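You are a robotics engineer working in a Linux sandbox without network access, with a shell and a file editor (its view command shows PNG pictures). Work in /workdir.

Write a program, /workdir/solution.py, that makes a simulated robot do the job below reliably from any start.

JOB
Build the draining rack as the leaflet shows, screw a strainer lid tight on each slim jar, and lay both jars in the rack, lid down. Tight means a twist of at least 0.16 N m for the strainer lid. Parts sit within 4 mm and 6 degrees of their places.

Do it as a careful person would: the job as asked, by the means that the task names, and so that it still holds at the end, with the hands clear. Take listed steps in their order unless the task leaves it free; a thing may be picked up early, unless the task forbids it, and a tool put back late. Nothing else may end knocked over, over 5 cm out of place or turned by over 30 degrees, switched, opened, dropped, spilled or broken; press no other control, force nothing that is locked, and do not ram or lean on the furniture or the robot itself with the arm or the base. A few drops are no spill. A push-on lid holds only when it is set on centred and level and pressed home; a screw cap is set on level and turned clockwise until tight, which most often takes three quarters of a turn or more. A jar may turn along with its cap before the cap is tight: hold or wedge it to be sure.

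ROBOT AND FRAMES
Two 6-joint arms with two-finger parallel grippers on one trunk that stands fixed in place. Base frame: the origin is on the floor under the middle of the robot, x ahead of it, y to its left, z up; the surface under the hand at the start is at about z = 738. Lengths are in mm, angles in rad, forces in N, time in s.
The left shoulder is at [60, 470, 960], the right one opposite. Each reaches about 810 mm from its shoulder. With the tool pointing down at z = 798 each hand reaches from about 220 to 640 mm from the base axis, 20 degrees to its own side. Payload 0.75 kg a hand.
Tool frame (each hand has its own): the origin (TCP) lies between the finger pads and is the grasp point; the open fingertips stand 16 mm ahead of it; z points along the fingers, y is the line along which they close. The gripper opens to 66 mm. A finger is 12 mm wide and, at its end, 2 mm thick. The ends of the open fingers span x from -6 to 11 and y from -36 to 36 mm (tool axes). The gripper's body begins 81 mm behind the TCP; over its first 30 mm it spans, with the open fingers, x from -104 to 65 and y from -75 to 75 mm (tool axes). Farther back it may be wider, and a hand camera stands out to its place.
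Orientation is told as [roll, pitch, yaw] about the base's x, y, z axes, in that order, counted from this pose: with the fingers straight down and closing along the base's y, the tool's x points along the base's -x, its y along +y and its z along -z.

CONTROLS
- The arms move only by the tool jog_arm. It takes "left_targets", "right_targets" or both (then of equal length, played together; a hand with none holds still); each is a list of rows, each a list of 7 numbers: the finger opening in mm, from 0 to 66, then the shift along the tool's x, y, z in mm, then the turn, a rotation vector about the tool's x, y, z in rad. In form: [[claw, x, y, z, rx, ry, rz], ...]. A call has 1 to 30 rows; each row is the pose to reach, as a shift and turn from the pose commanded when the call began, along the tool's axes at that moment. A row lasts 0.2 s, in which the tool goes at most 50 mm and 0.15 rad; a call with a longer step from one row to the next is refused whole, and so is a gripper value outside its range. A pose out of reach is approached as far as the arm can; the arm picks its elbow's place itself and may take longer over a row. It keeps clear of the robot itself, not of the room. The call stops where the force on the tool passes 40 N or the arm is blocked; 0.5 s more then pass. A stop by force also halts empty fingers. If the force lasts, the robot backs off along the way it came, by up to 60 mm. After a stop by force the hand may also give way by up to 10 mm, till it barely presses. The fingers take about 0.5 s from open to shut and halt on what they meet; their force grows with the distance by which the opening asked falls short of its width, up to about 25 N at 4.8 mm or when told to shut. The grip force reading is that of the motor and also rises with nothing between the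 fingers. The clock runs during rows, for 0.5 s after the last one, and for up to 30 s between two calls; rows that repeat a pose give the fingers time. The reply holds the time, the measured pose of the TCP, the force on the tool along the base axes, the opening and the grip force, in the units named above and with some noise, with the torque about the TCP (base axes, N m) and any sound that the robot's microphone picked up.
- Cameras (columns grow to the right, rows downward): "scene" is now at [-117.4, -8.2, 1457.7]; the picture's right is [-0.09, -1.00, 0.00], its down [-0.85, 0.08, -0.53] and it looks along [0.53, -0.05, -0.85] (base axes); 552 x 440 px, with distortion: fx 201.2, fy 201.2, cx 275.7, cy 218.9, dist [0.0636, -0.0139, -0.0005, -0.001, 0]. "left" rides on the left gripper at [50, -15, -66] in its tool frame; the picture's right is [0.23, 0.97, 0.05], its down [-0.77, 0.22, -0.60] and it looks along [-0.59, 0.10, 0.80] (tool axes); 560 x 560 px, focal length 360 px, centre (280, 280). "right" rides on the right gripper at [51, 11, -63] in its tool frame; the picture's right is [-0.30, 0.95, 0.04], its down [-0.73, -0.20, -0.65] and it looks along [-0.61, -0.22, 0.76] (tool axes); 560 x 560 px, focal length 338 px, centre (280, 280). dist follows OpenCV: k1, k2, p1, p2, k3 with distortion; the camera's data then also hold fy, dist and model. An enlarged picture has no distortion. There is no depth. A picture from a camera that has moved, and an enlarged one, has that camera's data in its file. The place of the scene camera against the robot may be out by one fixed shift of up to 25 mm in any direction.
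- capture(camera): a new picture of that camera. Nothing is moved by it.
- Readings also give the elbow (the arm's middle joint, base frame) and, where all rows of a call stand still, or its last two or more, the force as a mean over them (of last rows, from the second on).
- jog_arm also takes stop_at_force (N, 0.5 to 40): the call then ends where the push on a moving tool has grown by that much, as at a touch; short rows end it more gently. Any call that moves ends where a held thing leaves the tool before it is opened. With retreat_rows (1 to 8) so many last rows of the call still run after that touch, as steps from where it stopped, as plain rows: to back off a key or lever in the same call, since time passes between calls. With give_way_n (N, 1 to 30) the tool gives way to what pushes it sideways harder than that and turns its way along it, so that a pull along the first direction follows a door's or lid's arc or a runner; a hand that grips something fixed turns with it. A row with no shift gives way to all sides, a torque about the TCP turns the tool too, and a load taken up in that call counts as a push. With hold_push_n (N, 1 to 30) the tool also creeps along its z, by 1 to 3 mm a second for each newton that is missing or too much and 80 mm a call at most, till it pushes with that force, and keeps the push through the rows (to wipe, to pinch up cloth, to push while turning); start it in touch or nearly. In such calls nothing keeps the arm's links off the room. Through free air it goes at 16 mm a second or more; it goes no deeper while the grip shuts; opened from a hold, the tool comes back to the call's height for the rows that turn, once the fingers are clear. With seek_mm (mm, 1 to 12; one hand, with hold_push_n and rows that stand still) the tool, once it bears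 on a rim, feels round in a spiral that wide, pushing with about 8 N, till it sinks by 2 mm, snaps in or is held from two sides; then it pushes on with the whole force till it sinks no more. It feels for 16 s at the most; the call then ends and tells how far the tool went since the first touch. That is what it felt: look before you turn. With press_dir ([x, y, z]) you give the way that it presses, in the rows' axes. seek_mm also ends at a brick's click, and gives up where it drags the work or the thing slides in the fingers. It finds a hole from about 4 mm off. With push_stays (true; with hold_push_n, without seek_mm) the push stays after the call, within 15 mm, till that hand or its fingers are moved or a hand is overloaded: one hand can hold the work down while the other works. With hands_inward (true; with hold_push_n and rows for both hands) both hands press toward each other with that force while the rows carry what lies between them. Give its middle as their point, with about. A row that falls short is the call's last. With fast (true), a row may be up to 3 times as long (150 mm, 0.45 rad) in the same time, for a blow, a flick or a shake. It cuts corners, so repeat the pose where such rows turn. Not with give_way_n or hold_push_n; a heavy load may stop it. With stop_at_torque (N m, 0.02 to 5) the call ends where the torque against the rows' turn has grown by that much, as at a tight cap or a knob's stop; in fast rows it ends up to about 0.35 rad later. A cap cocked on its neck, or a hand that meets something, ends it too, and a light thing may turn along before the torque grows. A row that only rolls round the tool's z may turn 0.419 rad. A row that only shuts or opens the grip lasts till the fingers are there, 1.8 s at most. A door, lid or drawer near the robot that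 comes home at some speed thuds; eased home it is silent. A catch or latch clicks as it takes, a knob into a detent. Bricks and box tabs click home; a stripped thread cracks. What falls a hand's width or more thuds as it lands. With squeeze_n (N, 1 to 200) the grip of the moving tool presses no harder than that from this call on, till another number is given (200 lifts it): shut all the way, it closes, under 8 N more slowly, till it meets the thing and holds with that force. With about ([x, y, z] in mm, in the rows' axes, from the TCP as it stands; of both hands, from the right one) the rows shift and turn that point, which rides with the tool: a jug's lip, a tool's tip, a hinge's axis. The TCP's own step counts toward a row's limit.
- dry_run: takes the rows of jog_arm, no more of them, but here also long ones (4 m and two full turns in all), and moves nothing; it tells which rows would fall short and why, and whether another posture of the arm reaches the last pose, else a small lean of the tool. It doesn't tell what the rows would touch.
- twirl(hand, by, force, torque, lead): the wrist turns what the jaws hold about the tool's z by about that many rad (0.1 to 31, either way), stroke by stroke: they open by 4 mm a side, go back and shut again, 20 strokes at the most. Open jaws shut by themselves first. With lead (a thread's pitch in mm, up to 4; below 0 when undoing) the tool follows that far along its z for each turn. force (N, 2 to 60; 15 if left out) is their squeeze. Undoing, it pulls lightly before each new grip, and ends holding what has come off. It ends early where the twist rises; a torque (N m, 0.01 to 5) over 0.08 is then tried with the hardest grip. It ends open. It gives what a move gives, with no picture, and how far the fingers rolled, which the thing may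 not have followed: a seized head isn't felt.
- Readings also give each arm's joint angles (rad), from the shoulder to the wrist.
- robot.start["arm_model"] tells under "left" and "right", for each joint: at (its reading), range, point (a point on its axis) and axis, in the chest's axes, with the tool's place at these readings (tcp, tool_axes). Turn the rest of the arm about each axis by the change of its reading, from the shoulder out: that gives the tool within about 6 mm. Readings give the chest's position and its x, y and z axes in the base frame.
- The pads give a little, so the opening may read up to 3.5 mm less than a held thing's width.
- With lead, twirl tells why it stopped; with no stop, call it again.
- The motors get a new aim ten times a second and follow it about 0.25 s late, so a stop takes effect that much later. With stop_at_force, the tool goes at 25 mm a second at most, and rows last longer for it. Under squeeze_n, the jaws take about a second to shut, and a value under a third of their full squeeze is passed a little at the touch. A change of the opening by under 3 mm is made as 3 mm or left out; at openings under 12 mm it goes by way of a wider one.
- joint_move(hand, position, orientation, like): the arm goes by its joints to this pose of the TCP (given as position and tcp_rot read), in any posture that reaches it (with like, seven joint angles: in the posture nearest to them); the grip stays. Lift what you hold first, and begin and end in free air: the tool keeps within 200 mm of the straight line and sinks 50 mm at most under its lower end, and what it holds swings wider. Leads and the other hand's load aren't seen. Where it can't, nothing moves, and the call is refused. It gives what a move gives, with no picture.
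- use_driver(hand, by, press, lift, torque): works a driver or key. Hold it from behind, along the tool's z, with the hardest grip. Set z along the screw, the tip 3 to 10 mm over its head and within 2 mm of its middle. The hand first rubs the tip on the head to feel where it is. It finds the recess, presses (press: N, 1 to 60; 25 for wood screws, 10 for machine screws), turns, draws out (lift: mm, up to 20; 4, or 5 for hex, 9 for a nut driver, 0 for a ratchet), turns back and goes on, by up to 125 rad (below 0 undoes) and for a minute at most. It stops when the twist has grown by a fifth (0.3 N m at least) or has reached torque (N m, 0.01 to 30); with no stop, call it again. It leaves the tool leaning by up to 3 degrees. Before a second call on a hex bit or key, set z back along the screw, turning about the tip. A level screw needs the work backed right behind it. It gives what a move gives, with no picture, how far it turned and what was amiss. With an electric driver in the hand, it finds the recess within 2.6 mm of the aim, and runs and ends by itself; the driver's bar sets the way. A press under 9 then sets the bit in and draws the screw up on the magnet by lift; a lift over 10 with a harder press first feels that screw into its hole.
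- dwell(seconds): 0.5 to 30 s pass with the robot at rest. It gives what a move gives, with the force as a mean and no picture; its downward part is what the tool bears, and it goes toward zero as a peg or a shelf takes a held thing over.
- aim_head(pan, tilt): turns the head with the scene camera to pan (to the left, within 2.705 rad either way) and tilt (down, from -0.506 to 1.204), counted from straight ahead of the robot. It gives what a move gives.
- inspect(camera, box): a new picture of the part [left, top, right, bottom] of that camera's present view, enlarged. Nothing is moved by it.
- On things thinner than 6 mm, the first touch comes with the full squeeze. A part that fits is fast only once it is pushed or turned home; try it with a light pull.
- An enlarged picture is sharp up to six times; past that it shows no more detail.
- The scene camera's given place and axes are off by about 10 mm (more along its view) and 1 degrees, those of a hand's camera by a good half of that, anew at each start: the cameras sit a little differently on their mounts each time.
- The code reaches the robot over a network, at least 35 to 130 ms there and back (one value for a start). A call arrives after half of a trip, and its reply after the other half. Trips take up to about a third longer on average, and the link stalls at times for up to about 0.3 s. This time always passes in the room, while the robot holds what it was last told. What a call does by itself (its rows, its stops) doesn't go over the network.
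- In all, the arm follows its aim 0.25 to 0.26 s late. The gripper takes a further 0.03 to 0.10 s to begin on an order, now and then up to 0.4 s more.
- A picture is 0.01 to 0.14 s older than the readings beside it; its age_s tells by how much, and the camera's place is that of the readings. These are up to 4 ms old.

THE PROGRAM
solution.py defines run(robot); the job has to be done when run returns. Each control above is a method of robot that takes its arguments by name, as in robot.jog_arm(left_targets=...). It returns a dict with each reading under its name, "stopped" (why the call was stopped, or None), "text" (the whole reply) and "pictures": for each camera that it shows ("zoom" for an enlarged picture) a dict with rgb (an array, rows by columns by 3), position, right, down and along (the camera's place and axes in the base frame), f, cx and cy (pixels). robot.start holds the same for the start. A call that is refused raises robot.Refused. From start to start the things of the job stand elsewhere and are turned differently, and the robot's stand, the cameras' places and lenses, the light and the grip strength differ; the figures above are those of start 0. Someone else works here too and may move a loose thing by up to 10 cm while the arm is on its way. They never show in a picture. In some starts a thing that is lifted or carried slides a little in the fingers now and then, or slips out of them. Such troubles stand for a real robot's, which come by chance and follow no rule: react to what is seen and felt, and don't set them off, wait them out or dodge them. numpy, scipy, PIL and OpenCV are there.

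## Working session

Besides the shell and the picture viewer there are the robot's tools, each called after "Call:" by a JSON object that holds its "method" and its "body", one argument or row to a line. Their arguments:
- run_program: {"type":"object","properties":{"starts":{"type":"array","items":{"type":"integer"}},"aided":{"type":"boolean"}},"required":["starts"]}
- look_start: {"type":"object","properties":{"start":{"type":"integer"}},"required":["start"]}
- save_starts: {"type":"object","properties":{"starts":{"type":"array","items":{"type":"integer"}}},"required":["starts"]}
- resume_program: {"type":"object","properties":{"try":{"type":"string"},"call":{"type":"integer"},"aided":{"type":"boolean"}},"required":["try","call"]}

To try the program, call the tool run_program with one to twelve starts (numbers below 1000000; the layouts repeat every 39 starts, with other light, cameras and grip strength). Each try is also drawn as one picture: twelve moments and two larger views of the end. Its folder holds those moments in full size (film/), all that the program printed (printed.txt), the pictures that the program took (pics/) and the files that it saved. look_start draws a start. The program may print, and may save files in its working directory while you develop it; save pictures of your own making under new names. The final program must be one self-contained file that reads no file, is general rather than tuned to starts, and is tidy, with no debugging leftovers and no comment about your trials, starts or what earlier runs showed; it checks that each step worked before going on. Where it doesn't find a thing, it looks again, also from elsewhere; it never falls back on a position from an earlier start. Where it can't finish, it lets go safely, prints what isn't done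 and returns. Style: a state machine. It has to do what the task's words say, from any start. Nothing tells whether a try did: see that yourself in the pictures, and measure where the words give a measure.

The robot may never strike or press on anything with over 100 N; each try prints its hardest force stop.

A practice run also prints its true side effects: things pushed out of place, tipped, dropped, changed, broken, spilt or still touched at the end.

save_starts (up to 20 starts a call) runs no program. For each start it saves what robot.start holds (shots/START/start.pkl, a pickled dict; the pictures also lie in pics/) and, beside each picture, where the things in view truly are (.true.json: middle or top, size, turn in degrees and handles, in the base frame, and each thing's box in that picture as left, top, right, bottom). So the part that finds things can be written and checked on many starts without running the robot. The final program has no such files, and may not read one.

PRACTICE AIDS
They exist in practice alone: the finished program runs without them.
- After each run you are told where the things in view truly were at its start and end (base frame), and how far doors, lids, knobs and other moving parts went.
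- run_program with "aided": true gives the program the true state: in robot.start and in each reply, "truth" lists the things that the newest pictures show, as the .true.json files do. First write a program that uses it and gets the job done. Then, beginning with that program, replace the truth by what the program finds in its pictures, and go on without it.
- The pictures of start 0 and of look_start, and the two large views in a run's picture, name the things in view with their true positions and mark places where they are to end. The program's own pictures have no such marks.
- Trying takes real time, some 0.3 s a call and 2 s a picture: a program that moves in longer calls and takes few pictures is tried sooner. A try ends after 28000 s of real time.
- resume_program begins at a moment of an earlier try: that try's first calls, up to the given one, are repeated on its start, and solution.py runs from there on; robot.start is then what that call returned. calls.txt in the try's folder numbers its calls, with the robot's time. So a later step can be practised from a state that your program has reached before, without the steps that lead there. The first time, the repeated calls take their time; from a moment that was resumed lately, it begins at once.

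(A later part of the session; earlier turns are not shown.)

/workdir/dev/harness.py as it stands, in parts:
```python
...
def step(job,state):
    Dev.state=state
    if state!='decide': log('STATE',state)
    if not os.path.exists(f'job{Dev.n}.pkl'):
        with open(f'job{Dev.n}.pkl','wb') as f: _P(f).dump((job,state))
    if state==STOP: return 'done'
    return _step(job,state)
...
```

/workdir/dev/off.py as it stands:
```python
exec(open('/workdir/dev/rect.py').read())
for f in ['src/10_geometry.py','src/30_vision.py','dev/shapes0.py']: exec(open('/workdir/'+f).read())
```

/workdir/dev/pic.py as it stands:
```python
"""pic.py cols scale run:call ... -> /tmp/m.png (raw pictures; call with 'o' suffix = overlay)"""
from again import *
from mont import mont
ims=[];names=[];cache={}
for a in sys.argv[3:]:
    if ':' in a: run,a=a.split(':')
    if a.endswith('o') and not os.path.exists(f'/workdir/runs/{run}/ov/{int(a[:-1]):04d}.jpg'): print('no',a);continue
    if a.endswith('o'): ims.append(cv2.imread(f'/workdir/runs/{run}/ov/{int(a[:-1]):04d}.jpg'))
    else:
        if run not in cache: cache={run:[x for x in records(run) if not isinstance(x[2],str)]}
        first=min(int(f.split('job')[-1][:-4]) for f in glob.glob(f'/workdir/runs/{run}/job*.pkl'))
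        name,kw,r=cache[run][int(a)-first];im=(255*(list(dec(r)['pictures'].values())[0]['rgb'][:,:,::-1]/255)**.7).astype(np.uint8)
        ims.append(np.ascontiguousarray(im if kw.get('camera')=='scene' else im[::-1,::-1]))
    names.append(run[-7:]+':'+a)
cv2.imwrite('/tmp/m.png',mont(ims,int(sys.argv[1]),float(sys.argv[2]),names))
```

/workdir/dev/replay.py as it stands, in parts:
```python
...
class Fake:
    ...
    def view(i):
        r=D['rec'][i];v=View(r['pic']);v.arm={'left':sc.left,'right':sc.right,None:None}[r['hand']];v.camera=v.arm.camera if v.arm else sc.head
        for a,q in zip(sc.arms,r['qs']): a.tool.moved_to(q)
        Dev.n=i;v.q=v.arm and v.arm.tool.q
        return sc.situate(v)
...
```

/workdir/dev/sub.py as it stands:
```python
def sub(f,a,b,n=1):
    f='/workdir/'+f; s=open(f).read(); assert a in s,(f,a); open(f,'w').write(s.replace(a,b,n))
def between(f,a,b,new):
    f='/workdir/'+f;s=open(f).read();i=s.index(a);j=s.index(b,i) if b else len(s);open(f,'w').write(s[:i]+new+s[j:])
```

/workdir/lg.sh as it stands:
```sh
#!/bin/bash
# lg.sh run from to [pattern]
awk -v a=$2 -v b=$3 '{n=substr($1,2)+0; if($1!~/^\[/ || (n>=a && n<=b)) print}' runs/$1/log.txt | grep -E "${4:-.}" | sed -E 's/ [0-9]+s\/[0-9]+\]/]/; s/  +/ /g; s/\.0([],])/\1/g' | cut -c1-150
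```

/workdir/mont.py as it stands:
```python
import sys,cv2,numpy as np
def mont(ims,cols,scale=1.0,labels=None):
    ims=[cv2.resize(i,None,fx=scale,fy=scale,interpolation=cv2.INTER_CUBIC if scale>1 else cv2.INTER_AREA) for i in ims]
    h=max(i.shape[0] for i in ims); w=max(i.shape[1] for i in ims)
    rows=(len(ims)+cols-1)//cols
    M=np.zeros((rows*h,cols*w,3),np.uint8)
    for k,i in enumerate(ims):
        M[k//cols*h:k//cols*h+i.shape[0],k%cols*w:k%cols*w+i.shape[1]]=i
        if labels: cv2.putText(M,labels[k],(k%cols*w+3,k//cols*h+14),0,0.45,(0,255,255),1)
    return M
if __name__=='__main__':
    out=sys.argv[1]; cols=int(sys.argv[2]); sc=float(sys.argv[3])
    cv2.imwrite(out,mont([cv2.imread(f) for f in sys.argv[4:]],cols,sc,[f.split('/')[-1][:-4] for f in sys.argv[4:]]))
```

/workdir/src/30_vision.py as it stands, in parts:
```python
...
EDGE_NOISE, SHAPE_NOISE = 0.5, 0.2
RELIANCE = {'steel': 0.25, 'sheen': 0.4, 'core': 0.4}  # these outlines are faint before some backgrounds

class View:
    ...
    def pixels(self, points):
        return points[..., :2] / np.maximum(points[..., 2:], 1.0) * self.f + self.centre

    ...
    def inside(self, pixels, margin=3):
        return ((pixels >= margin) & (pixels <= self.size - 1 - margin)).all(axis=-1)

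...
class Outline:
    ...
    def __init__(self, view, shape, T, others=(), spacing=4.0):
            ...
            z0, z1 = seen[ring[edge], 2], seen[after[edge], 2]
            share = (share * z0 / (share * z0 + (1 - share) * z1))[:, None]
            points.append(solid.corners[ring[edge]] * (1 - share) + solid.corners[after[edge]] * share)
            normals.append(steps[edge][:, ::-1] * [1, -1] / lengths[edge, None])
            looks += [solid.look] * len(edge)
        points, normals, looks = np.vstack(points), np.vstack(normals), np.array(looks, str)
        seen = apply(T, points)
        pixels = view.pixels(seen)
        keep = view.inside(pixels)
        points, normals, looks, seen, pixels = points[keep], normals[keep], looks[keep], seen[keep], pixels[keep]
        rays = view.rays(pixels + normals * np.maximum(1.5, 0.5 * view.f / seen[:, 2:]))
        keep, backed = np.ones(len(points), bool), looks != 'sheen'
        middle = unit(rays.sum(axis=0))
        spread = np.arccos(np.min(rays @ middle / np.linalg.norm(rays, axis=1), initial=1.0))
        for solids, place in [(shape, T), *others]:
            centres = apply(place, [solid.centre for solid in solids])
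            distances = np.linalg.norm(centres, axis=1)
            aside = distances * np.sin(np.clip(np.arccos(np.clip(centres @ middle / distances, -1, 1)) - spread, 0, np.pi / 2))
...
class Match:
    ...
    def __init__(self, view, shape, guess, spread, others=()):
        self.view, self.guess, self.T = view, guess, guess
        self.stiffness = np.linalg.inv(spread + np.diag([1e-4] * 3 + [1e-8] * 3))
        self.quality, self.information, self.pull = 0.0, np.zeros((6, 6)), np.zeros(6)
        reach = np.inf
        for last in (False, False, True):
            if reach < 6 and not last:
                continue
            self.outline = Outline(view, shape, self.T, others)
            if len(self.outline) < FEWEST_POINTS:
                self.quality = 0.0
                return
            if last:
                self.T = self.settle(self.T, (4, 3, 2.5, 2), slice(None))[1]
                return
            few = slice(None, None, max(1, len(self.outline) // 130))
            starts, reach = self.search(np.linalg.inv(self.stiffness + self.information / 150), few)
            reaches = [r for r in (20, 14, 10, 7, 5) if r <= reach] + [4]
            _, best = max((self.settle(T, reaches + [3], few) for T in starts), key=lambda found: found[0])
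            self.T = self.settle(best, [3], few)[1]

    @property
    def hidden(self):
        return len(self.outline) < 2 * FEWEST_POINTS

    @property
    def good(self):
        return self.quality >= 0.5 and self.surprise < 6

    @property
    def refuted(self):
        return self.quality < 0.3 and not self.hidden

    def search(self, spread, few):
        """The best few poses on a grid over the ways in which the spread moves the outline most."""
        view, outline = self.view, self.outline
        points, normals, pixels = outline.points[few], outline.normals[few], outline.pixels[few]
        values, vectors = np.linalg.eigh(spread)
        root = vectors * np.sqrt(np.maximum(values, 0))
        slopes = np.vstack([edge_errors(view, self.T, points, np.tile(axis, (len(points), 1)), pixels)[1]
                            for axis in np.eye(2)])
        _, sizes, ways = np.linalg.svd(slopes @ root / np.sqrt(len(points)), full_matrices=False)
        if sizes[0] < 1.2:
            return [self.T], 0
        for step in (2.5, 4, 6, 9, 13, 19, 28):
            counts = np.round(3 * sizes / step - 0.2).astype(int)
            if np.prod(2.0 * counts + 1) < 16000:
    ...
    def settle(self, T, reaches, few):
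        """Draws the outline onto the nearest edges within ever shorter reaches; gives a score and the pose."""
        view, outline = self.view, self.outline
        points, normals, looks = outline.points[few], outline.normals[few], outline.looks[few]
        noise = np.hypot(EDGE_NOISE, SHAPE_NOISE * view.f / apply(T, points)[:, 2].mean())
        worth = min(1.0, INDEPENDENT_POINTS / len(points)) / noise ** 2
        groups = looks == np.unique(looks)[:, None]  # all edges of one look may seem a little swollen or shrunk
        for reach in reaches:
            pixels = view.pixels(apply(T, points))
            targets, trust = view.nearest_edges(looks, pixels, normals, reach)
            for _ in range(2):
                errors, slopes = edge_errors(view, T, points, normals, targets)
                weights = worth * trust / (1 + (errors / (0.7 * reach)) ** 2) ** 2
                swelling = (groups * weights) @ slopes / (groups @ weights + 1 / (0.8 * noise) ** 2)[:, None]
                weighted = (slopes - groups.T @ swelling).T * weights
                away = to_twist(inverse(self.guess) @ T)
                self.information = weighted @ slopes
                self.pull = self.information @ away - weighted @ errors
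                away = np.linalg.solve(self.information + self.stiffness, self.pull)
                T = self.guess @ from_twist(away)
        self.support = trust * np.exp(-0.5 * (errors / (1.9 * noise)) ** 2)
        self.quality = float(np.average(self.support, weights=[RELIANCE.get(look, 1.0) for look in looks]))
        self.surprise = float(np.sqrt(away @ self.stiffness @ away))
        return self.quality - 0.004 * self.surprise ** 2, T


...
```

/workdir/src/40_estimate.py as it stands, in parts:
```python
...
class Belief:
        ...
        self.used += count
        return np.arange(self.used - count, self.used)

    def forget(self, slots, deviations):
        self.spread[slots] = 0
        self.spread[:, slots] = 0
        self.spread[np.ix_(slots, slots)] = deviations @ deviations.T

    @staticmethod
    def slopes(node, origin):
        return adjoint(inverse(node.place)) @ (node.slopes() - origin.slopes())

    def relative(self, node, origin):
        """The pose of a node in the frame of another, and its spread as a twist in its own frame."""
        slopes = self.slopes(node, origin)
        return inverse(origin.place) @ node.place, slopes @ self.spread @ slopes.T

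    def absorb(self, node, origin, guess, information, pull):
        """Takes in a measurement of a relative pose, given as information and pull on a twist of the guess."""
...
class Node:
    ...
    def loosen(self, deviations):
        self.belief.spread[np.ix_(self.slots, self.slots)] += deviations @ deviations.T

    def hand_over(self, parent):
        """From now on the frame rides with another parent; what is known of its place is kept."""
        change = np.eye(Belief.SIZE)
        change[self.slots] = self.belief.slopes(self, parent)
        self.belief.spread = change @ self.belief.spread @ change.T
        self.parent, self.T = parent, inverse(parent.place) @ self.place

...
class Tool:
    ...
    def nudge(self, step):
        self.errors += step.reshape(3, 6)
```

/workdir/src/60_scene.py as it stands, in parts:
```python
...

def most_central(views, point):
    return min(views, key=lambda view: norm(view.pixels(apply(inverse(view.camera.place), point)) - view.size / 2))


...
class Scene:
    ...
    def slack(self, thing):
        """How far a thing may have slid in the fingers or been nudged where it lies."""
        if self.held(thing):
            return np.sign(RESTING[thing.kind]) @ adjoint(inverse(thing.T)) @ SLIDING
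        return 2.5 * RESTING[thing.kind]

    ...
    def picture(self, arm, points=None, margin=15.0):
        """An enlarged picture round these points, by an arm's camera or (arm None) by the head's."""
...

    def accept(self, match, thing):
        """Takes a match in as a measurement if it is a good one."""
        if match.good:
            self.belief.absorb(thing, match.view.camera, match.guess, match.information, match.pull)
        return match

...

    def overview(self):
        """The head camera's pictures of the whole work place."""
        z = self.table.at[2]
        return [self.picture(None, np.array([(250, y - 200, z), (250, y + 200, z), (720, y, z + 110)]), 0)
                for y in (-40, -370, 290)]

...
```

View /workdir/start0/pics/000_scene.png

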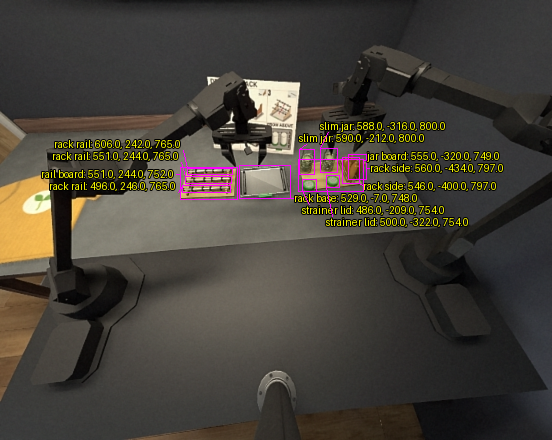

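View /workdir/runs/020_start0/film.png

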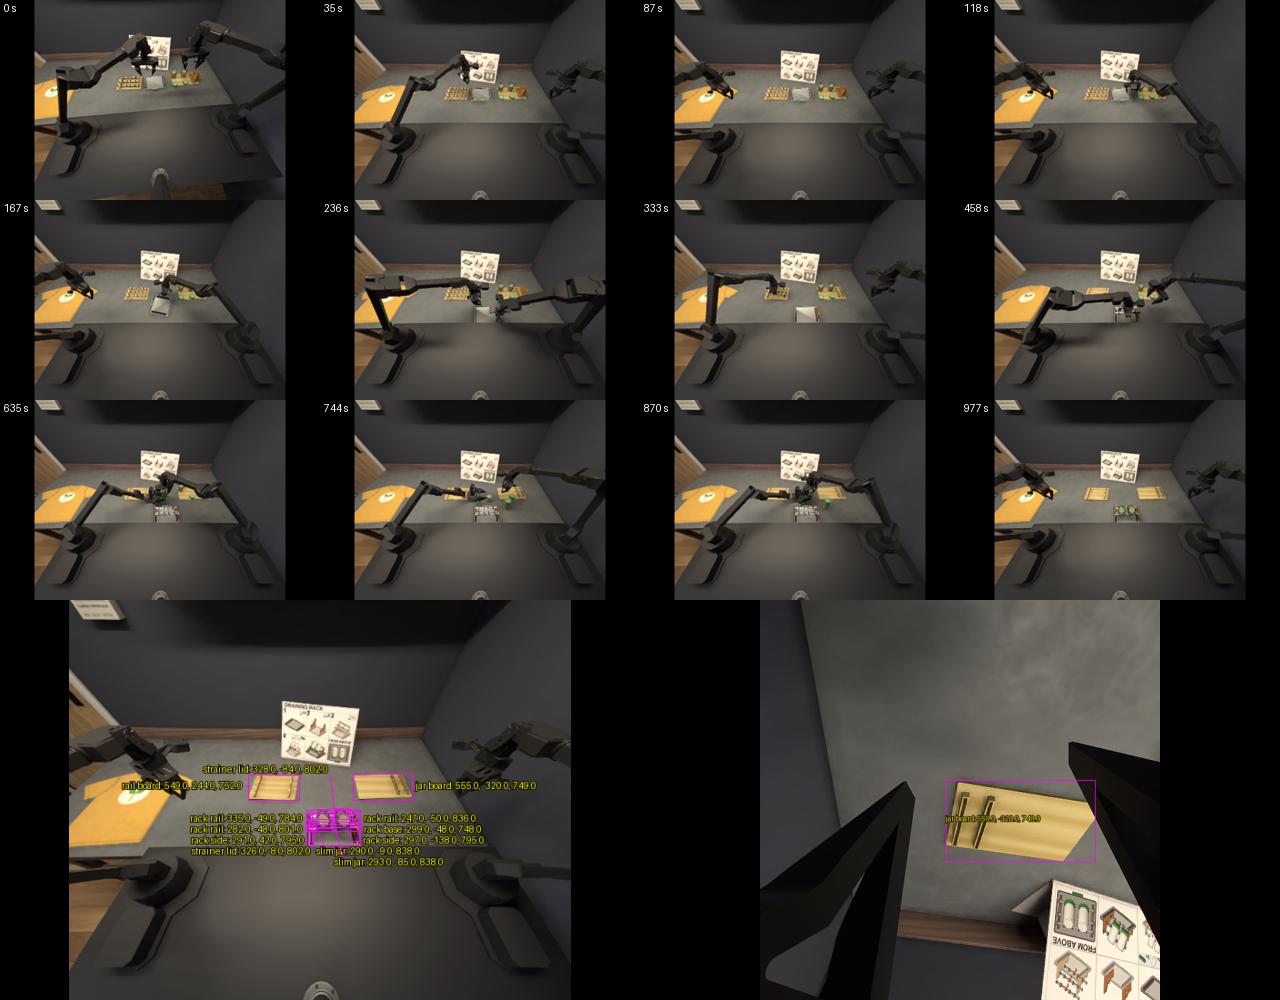

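```bash
cd /workdir && cp -r src /tmp/src_020 && rm -rf runs/0[01]*/pics && cat > /tmp/e.py <<'EOF'
from sub import sub, between
f='src/30_vision.py'
sub(f,"RELIANCE = {'steel': 0.25, 'sheen': 0.4, 'core': 0.4}  # these outlines are faint before some backgrounds",
      "CLARITY = {'glass': 0.7, 'core': 0.45, 'sheen': 0.4, 'steel': 0.25}  # these outlines are faint before some backgrounds")
sub(f,"""        keep = view.inside(pixels)
        points, normals""","""        keep = np.sort(np.unique(np.round(np.c_[pixels / spacing, normals, looks == 'sheen']), axis=0, return_index=True)[1])
        keep = keep[view.inside(pixels[keep])]
        points, normals""")
sub(f,"self.quality, self.information, self.pull = 0.0, np.zeros((6, 6)), np.zeros(6)","self.quality, self.clarity, self.information, self.pull = 0.0, 1.0, np.zeros((6, 6)), np.zeros(6)")
between(f,"    @property\n    def good(self):","    def search(self","""    @property
    def good(self):
        return self.quality >= 0.55 * self.clarity and self.surprise < 6

    @property
    def doubtful(self):
        return self.quality < 0.8 * self.clarity and not self.hidden

    @property
    def refuted(self):
        return self.quality < 0.3 and not self.hidden

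    @property
    def merit(self):
        \"\"\"What the picture says for the pose or, below zero, against it.\"\"\"
        return min(len(self.outline) / 100, 1) * (self.quality - 0.55 * self.clarity)

""")
sub(f,"""        self.quality = float(np.average(self.support, weights=[RELIANCE.get(look, 1.0) for look in looks]))
""","""        clarities = [CLARITY.get(look, 1.0) for look in looks]
        self.quality, self.clarity = np.average([self.support, clarities], axis=1, weights=clarities)
""")
f='src/40_estimate.py'
sub(f,"""    @staticmethod
    def slopes(node, origin):""","""    def snapshot(self):
        return self.spread.copy(), [dict(vars(node)) for node in self.nodes]

    def restore(self, snapshot):
        self.spread = snapshot[0].copy()
        for node, state in zip(self.nodes, snapshot[1]):
            vars(node).update(state)

    @staticmethod
    def slopes(node, origin):""")
sub(f,"self.errors += step.reshape(3, 6)","self.errors = self.errors + step.reshape(3, 6)")
sub(f,"""    def hand_over(self, parent):""","""    def pin(self, T, ways):
        \"\"\"Takes in that the pose is T along these ways, which are twists divided by their standard deviations.\"\"\"
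        self.belief.absorb(self, self.parent, T, ways.T @ ways, np.zeros(6))

    def hand_over(self, parent):""")
EOF
./py /tmp/e.py; grep -h "match.* jar n=" runs/020_start{0,1,8,10,11}/log.txt | awk '{print $4,$5,$6,$7,$8}' | head -0; for s in 3; do ./lg.sh 020_start$s 583 660 . ; done
```

```text
[583] match scene base n=102 q=0.85 s=0.3 [-0.16 -0.13 0.01 -0. 0. 0.07]
[583] match scene lid n=63 q=0.93 s=0.3 [ 0.05 -0. -0.02 -0.08 -0.09 -0. ]
[583] match scene rail n=152 q=0.68 s=0.5 [-0.08 0.33 -0.15 -0.02 0.1 0.01]
[583] match scene rail n=161 q=0.72 s=0.3 [-0.18 -0.04 -0.14 0.02 -0.01 -0.09]
[583] match scene rail n=138 q=0.61 s=0.7 [-0.08 0.08 0.83 -0.25 0.22 -0.15]
[583] match scene side n=51 q=0.73 s=1.0 [-0.01 -0.36 0.17 0.07 0.27 -0.12]
[583] match scene side n=44 q=0.77 s=1.1 [ 0. -0.44 0.25 0.03 -0.47 0.09]
[583] match scene closed jar n=147 q=0.83 s=0.6 [ 0.17 -0.38 -0.45 -0.01 -0.05 -0.09]
[583] match scene jar n=65 q=0.56 s=1.1 [ 0.37 1.14 0.38 -0.22 0.64 -0.15]
[583] STATE hold_jar
[586] match right jar n=360 q=0.75 s=0.8 [ 0.76 1.42 1.41 0.09 -0.02 -0.02]
[586] match right jar n=361 q=0.74 s=0.3 [ 0.76 1.38 1.49 0.11 -0.02 0. ]
[587] match left jar n=285 q=0.67 s=1.2 [ 1.78 0.72 0.41 0.28 -0.38 0.11]
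[587] match left jar n=281 q=0.73 s=1.2 [ 1.8 0.8 0.65 0.67 -0.38 0.07]
[590] match right jar n=359 q=0.71 s=0.3 [ 0.01 0. -0.03 -0.02 0.01 0.04]
[590] match right jar n=360 q=0.70 s=0.1 [ 0.04 0.01 -0.07 -0.06 0.02 0.05]
[591] match left jar n=284 q=0.75 s=0.5 [ 0.2 0.44 -0.27 0.12 0.02 -0. ]
[591] match left jar n=281 q=0.74 s=1.5 [ 2.3 -5.9 5.18 0.31 -0.06 0.02]
[593] match right jar n=359 q=0.61 s=0.2 [ 0. 0.03 -0.06 -0.01 0.01 0.03]
[593] match right jar n=359 q=0.62 s=0.2 [ 0. 0.26 -0.44 -0.1 0.07 -0. ]
[594] match left jar n=235 q=0.54 s=1.7 [-0.01 -1.39 1.27 -0.24 -0.04 0.44]
[594] match left jar n=234 q=0.73 s=1.0 [ 2.25 -4.26 4.47 -0.01 -0.06 -0.03]
[594] SHIFTED jar [ 2.2 -4.2 4.3 0. -0. -0. ]
[599] match right jar n=333 q=0.58 s=2.5 [-2.07 2.53 -2.83 0.3 0.27 0.13]
[599] match right jar n=325 q=0.63 s=1.0 [-1.93 3.53 -4.19 0.05 0.36 0.01]
[600] match scene jar n=119 q=0.70 s=3.2 [-0.35 1.54 -1.9 -0.63 0.11 -0. ]
[600] match scene jar n=118 q=0.70 s=1.4 [-0.19 1.38 -2.07 -0.77 0.1 0.09]
[600] STATE take_lid
[602] match scene lid n=102 q=0.93 s=0.4 [ 0.1 0.03 0.06 -0.09 -0.12 -0. ]
[603] match right lid n=447 q=0.73 s=1.1 [-1.58 -0.36 -0.14 -0.04 0.27 -0. ]
[603] match right lid n=448 q=0.76 s=0.4 [-1.65 -0.29 0.11 0.44 0.34 0. ]
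[606] match scene lid n=90 q=0.92 s=0.2 [ 0.03 -0.01 -0.02 -0.03 -0.05 -0. ]
[607] match right lid n=437 q=0.71 s=0.3 [-0.23 -0.06 0.07 0. 0.05 0. ]
[607] match right lid n=437 q=0.75 s=0.3 [-0.32 0.01 0.4 0.5 0.18 0. ]
[609] match scene lid n=50 q=0.90 s=0.3 [ 0.03 0.01 -0.01 0.01 -0.03 -0. ]
[610] match right lid n=467 q=0.63 s=0.8 [-0.64 0.03 -0.02 -0.01 0.12 -0.01]
[610] match right lid n=467 q=0.69 s=0.3 [-0.84 0.01 0.31 0.24 0.43 -0. ]
[615] carried lid [456, -331, 757] -> [456, -331, 789] -91.0 0
[615] match scene lid n=56 q=0.72 s=0.9 [ 0.1 0.69 0.32 1.67 -0.44 -0.19]
[615] match scene lid n=56 q=0.73 s=0.8 [-0.64 1.3 1.33 2.1 -0.57 -0.12]
[616] match right lid n=405 q=0.68 s=1.1 [-0.15 -0.38 0.07 -0.79 0.46 0.22]
[616] match right lid n=405 q=0.73 s=0.5 [-0.26 -0.53 0.27 -1.32 0.78 0.27]
[616] STATE set_lid
[616] LID [ -3.98 -262.91 38.89] [-0.39 -1.02] M -0.01 -0.07 q6 -6 56.8
[619] match left lid n=64 q=0.63 s=0.8 [ 0.67 0.71 -0.51 -0.1 0.24 0.16]
[619] match left lid n=67 q=0.83 s=1.1 [ 0.74 -0.94 -3.64 -0.17 2.12 -0.88]
[620] carried lid [456, -331, 789] -> [460, -67, 877] 69.0 0
[620] match scene lid n=52 q=0.87 s=3.2 [-1.49 0.27 2.35 -1.8 -1.59 0.49]
[621] match right lid n=403 q=0.54 s=1.1 [0.39 0.32 0.8 0.76 0.4 0. ]
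[621] match right lid n=406 q=0.60 s=0.6 [ 0.56 0.46 1.45 1.58 -0.52 0.06]
[621] LID [ 1.14 0.7 126.6 ] [-1.28 -0.79] M -0.01 -0.09 q6 -140 56.8
[625] match left lid n=51 q=0.77 s=0.9 [ 0.38 -0.33 -0.51 -0.14 -0.06 -0.1 ]
[626] carried lid [460, -67, 877] -> [458, -67, 862] 69.0 1
[626] match scene lid n=50 q=0.80 s=1.3 [ 0.02 0.06 -0.06 -0.56 0.02 -0.14]
[627] match right lid n=403 q=0.54 s=0.7 [-0.08 0.02 0.11 0.32 0.11 0.05]
[627] match right lid n=407 q=0.61 s=0.4 [ 0.12 0.16 0.87 1.3 -1.05 0.05]
[627] LID [ -1.31 0.83 111.81] [-0.11 -0.4 ] M -0.02 -0.07 q6 -140 56.8
[629] match left lid n=70 q=0.65 s=0.4 [ 0.18 -0.13 -0.07 -0.04 0.1 0.03]
[629] match left lid n=68 q=0.81 s=1.0 [ 0.15 -1.03 -0.91 -2.54 1.74 0.37]
[630] carried lid [458, -67, 862] -> [458, -67, 853] 70.0 6
[630] match scene lid n=49 q=0.57 s=1.5 [-0.12 0.19 0.12 -0.35 0.4 0.09]
[630] match scene lid n=50 q=0.85 s=2.5 [ 0.96 -0.06 3.59 -8.16 8.9 -0.13]
[630] SLID lid [ 0.9 -0. 3.6 -8.1 8.9 -0.1]
[631] match right lid n=387 q=0.47 s=3.7 [-1.33 -0.02 -3.46 3.54 -2.32 -0.09]
[631] match right lid n=390 q=0.51 s=1.6 [-0.85 0.35 -3.16 5.31 -3.95 0.02]
[631] LID [ -1.21 1.32 106.13] [-10.97 -4.42] M -0.01 -0.07 q6 -140 56.8
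[635] match left lid n=33 q=0.67 s=1.1 [-1.81 0.84 -2.59 0.36 -0.45 -0.23]
[635] match left lid n=33 q=0.64 s=0.8 [-1.71 0.95 -2.52 0.95 -1.82 -0. ]
[636] carried lid [458, -67, 853] -> [453, -75, 859] 73.0 2
[636] match scene lid n=97 q=0.86 s=1.5 [ 0.21 -0.09 -0.45 1.33 0.5 -0.05]
[637] match right lid n=378 q=0.48 s=1.3 [-0.2 -0.45 -0.45 0.07 0.28 0.02]
[637] match right lid n=380 q=0.53 s=0.6 [-0.29 -0.28 -0.08 1.11 0.28 0.02]
[637] LID [ -6.38 -8.07 109.83] [-0.31 1.03] M 0.0 -0.01 q6 -142 56.5
[639] match left lid n=33 q=0.66 s=0.8 [ 0.21 0.55 0.04 0.06 -0.16 -0.2 ]
[639] match left lid n=32 q=0.69 s=0.7 [ 0.07 1.08 1.13 0.96 -2.22 -0.07]
[640] carried jar [459, -66, 795] -> [464, -63, 796] 99.0 1
[640] carried lid [453, -75, 859] -> [458, -72, 858] 74.0 0
[640] match scene lid n=97 q=0.85 s=1.7 [ 0.19 0.56 0.1 0.31 0.21 -0.01]
[641] match right lid n=382 q=0.50 s=1.6 [-0.36 -0.64 -0.81 0.07 0.24 0.03]
[641] match right lid n=384 q=0.56 s=0.7 [-0.53 -0.44 -0.46 1.19 0.35 -0. ]
[641] LID [ -5.86 -7.9 109.06] [-0.64 -0.61] M 0.05 0.08 q6 -143 56.5
[645] match left lid n=29 q=0.69 s=2.2 [ 0.66 1. -2.11 0.19 -0.16 -0.19]
[646] carried jar [464, -63, 796] -> [460, -67, 796] 98.0 1
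[646] carried lid [458, -72, 858] -> [454, -69, 875] 74.0 3
[646] match scene lid n=102 q=0.85 s=1.8 [-0.31 0.34 0.74 -0.43 0.72 -0.13]
[647] match right lid n=381 q=0.46 s=1.6 [-0.03 -0.71 -0.15 -0.1 0.46 -0.02]
[647] match right lid n=385 q=0.57 s=0.7 [-0.89 -0.97 0.36 0.38 1.51 0. ]
[647] LID [ -4.67 -1.45 124.3 ] [-1.58 -1.35] M 0.01 -0.03 q6 -142 56.5
[649] match left lid n=36 q=0.30 s=1.9 [ 1.57 -0.28 0.39 -0.12 -0.15 0.33]
[649] match left lid n=62 q=0.43 s=2.0 [-4.17 -1.56 -9.75 -3.71 9.8 0.25]
[650] carried lid [454, -69, 875] -> [453, -69, 855] 79.0 14
[650] match scene lid n=95 q=0.41 s=1.8 [-1.04 -0.11 0.68 -0.34 0.61 -0.03]
[650] match scene lid n=95 q=0.85 s=2.2 [ 0.21 -0.71 3.48 -7.81 9.64 0.04]
[650] SLID lid [ 0.2 -0.7 3.5 -7.8 9.7 0. ]
[651] match right lid n=290 q=0.54 s=1.1 [-1.04 -0.84 -1.72 -0.02 0.04 -0.05]
[651] match right lid n=290 q=0.59 s=0.5 [-1.41 -1. -1.43 0.32 0.47 0. ]
[651] LID [ -4.66 -1.22 103.92] [-11.99 -4.85] M 0.0 0.08 q6 -143 56.5
[655] match left lid n=58 q=0.35 s=2.9 [-1.59 1.31 -2.89 -0.04 0.12 -0.05]
[655] match left lid n=59 q=0.90 s=4.7 [ -3.45 -4.49 2.23 -16.51 31.68 0.44]
[655] SLID lid [ -4. -3.8 2.3 -16.4 31.7 0.4]
[656] carried lid [453, -69, 855] -> [422, -102, 849] 91.0 34
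[656] match scene lid n=121 q=0.86 s=2.3 [-0.68 2.52 2.17 0.24 -0.38 -0.07]
[657] match right lid n=178 q=0.80 s=1.5 [-0.39 -0.42 0.95 0.65 0.28 -0.17]
[657] LID [-31.18 -32.76 99.54] [-31.81 -5.01] M -0.05 0.0 q6 -145 55.8
[660] TEXT right hand out of reach, approached as far as the arm can: row 19 (row 19: joint 2, 5, 6 at its end (1 is at the shoulder); short by 3.0 mm
```

```bash
cd /workdir && ./py dev/pic.py 3 0.9 020_start3:594o 593o 616o 621o 619o 620o
```

```text
(no output)
```

View /tmp/m.png

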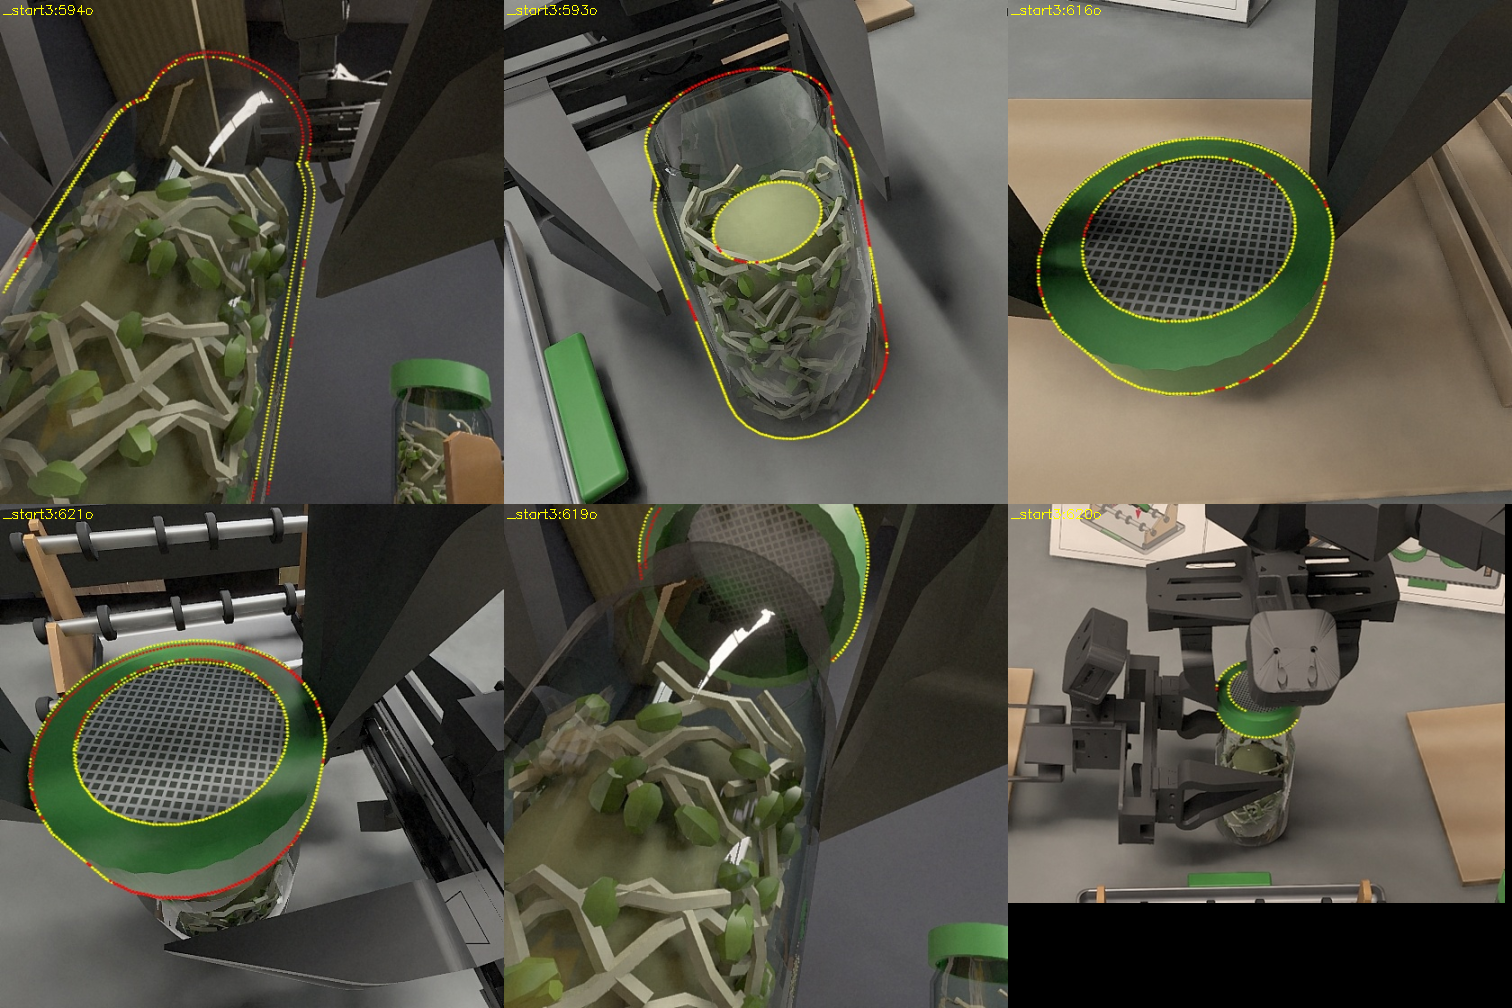

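```bash
cd /workdir && cat > /tmp/e.py <<'EOF'
from sub import sub, between
f='src/30_vision.py'
sub(f,"self.quality >= 0.55 * self.clarity","self.quality >= 0.5 * self.clarity")
sub(f,"(self.quality - 0.55 * self.clarity)","(self.quality - 0.5 * self.clarity)")
sub(f,"self.quality < 0.8 * self.clarity","self.quality < 0.75 * self.clarity")
f='src/60_scene.py'
between(f,"    def accept(self, match, thing):","    def overview(self):",'''    def fit_in_turn(self, thing, views):
        """Seeks a thing in one picture after the other and takes each good match in as a measurement."""
        matches = []
        for view in views:
            match = self.match(view, thing)
            if match.good:
                self.belief.absorb(thing, view.camera, match.guess, match.information, match.pull)
            matches.append(match)
        return matches

    def fit(self, thing, views, slack):
        """Measures a thing; it is taken to have strayed, by about `slack`, only if all pictures together say so."""
        before = self.belief.snapshot()
        matches = self.fit_in_turn(thing, views)
        options = [(sum(match.merit for match in matches) + STRAY_MERIT, matches, self.belief.snapshot())]
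        for first in [match.view for match in matches if match.doubtful]:
            self.belief.restore(before)
            thing.loosen(slack)
            wider = self.fit_in_turn(thing, sorted(views, key=lambda view: view is not first))
            if wider[0].quality > 0.6 * wider[0].clarity:
                options.append((sum(match.merit for match in wider), wider, self.belief.snapshot()))
        _, matches, belief = max(options, key=lambda option: option[0])
        self.belief.restore(belief)
        return matches

    def look(self, thing, *cameras):
        """Measures a thing in new pictures by these cameras; gives the matches."""
        return self.fit(thing, [self.picture(camera, thing.corners, 25.0) for camera in cameras], self.slack(thing))

    def sees(self, thing, *cameras):
        return confirmed(self.look(thing, *cameras))

''')
between(f,"def most_central","def most_central",'''def confirmed(matches):
    return any(match.good for match in matches) and sum(match.merit for match in matches) > 0


''')
EOF
./py /tmp/e.py; for s in 6 9; do ./lg.sh 020_start$s 563 700 'STATE|PRINT|MOVED|SLID|SHIFT|REFUT|LOST|BAY'; done
```

```text
[563] STATE lay_jar
[574] BAY_OFFSETS [ -0.94 12.33 -11.56 -1.94 13.7 -11.58]
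[578] BAY_OFFSETS [ 1.02 2.36 -2.31 1.43 2.62 -2.31]
[582] BAY_OFFSETS [0.62 1.57 0.58 0.73 1.87 0.58]
[586] MOVED side [305, -143, 800] -> [304, -141, 799] 88.0 3
[586] MOVED rail [262, -53, 840] -> [260, -50, 840] 178.0 90
[586] MOVED jar [307, -13, 846] -> [306, -12, 842] 116.0 135
[586] MOVED side [309, 35, 799] -> [310, 39, 799] 88.0 4
[586] MOVED rail [297, -54, 805] -> [295, -49, 805] 178.0 90
[587] STATE check
[591] REFUTED rail scene
[591] LOST rail [295.25 -54.46 805.1 ]
[591] STATE search
[597] REFUTED rail scene
[597] STATE take_rail
[600] MOVED lid [343, -15, 808] -> [342, -14, 806] -75.0 137
[600] MOVED rail [295, -49, 805] -> [296, -53, 805] 178.0 90
[600] MOVED side [304, -141, 799] -> [304, -145, 799] 88.0 1
[600] MOVED side [310, 39, 799] -> [310, 35, 799] 88.0 1
[600] MOVED rail [260, -50, 840] -> [260, -57, 840] 178.0 90
[600] SHIFTED rail [ 0.5 -2.9 20. -0. 2. -1.3]
[601] SHIFTED rail [ 1. 10.5 18.5 0. -1.1 1.8]
[604] MOVED side [310, 35, 799] -> [311, 38, 799] 88.0 2
[604] MOVED side [304, -145, 799] -> [305, -141, 799] 88.0 3
[604] MOVED rail [296, -53, 805] -> [296, -48, 805] 178.0 90
[604] MOVED rail [260, -57, 840] -> [261, -50, 840] 178.0 90
[604] MOVED lid [342, -14, 806] -> [342, -7, 806] -73.0 138
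[604] MOVED jar [306, -12, 842] -> [308, -6, 843] 119.0 138
[604] SHIFTED rail [ 5.6 -0. -1.3 0. -1.4 -0.2]
[608] MOVED side [311, 38, 799] -> [309, 39, 800] 88.0 3
[608] MOVED rail [349, -55, 788] -> [349, -52, 789] 1.0 89
[608] MOVED lid [342, -7, 806] -> [341, -6, 812] -80.0 135
[608] MOVED rail [261, -50, 840] -> [260, -43, 840] -1.0 90
[608] MOVED jar [308, -6, 843] -> [307, 3, 847] 112.0 135
[615] MOVED side [309, 39, 800] -> [310, 36, 799] 88.0 0
[615] MOVED lid [341, -6, 812] -> [348, -9, 812] -75.0 148
[615] MOVED jar [307, 3, 847] -> [323, 1, 855] 119.0 148
[616] STATE lay_rail
[621] MOVED side [305, -141, 799] -> [305, -143, 799] 89.0 0
[621] MOVED lid [348, -9, 812] -> [334, -1, 797] -93.0 143
[621] MOVED jar [323, 1, 855] -> [305, -9, 837] 98.0 143
[621] SLID rail [ 2.8 -0.3 3.1 0. -17.3 1.4]
[627] MOVED side [310, 36, 799] -> [333, 42, 799] 92.0 3
[627] MOVED lid [334, -1, 797] -> [357, 7, 797] -88.0 147
[627] MOVED base [313, -54, 752] -> [340, -50, 752] 92.0 0
[627] MOVED jar [305, -9, 837] -> [331, -1, 839] 103.0 147
[627] MOVED side [305, -143, 799] -> [337, -137, 799] 92.0 4
[633] MOVED jar [331, -1, 839] -> [331, 1, 839] 99.0 144
[633] MOVED lid [357, 7, 797] -> [359, 10, 798] -92.0 144
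[637] MOVED jar [331, 1, 839] -> [330, -1, 838] 95.0 143
[637] MOVED side [333, 42, 799] -> [333, 40, 799] 92.0 0
[637] MOVED side [337, -137, 799] -> [338, -139, 799] 92.0 1
[641] MOVED side [338, -139, 799] -> [338, -137, 799] 91.0 4
[641] MOVED side [333, 40, 799] -> [333, 43, 799] 91.0 3
[641] MOVED jar [330, -1, 838] -> [330, 4, 838] 88.0 143
[649] MOVED jar [330, 4, 838] -> [332, 6, 838] 88.0 143
[649] MOVED base [340, -50, 752] -> [343, -48, 752] 91.0 0
[649] MOVED lid [359, 10, 798] -> [361, 13, 798] -104.0 143
[650] PRINT lay_rail: the rail does not go down into its notches
[650] STATE recover
[653] STATE check
[654] MOVED lid [361, 13, 798] -> [361, 10, 798] -102.0 142
[654] MOVED side [333, 43, 799] -> [336, 41, 799] 91.0 0
[654] MOVED jar [332, 6, 838] -> [332, 0, 837] 90.0 142
[658] SHIFTED rail [-15.4 7.1 -8. -0. -0. -5.4]
[659] REFUTED side scene
[659] LOST side [ 309.05 -140.7 748.12]
[660] SHIFTED side [ 4.5 -0.2 0.1 0. -1.1 4.9]
[660] STATE search
[667] SHIFTED side [ 2.8 -20.2 10.2 0.1 0.5 -0.6]
[667] STATE put_down
[671] PRINT put_down: stopped in row 7 (left hand): the force on the tool passed its limit at 43 N (the readings are from after the stop); the command
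[671] STATE recover
[675] STATE check
[680] REFUTED rail scene
[680] LOST rail [349.62 -50.44 788.39]
[681] REFUTED rail scene
[681] LOST rail [255.15 -67.72 832.84]
[683] REFUTED closed jar scene
[683] LOST closed jar [266.42 -9.93 880.34]
[683] STATE search
[688] REFUTED rail scene
[689] REFUTED rail scene
[690] REFUTED closed jar scene
[697] REFUTED rail right
[698] REFUTED rail right
[566] SHIFTED jar [-3.8 5.9 -4.1 -0.1 0.1 -0. ]
[566] STATE take_lid
[580] STATE set_lid
[594] STATE screw_lid
[633] STATE lay_jar
[644] BAY_OFFSETS [ 1.37 11.19 -11.64 1.65 11.26 -11.64]
[648] BAY_OFFSETS [ 0.56 5.97 -4.29 1.3 5.86 -4.3 ]
[652] BAY_OFFSETS [0.27 2.74 0.13 0.54 2.95 0.13]
[656] MOVED rail [263, -44, 835] -> [263, -41, 835] 2.0 90
[656] MOVED jar [308, -3, 839] -> [306, 0, 836] 84.0 135
[656] MOVED lid [344, -2, 803] -> [341, 1, 801] 34.0 135
[656] MOVED side [306, 47, 793] -> [306, 51, 793] 92.0 4
[656] MOVED rail [299, -43, 799] -> [298, -38, 799] -178.0 90
[656] SHIFTED closed jar [ 4.1 -1.6 -0.2 -0.8 -3.1 -0.3]
[657] STATE check
[661] SHIFTED rail [ 5.4 1.6 0.8 -0. -0.1 0. ]
[662] STATE take_closed_jar
[678] SLID closed jar [ -1.2 6. -10.5 1.3 -1.4 0.6]
[679] SLID closed jar [ 2.4 -2.2 -5.1 0.2 0.3 -0.6]
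[679] STATE lay_jar
[689] BAY_OFFSETS [ -1.18 12.15 -12.07 -1.23 11.7 -12.07]
[693] BAY_OFFSETS [ 0.71 5.62 -3.16 1.15 5.3 -3.16]
[696] MOVED side [306, 51, 793] -> [306, 49, 793] 92.0 2
[697] BAY_OFFSETS [-0.87 1.65 -1.39 -0.62 0.96 -1.39]
```

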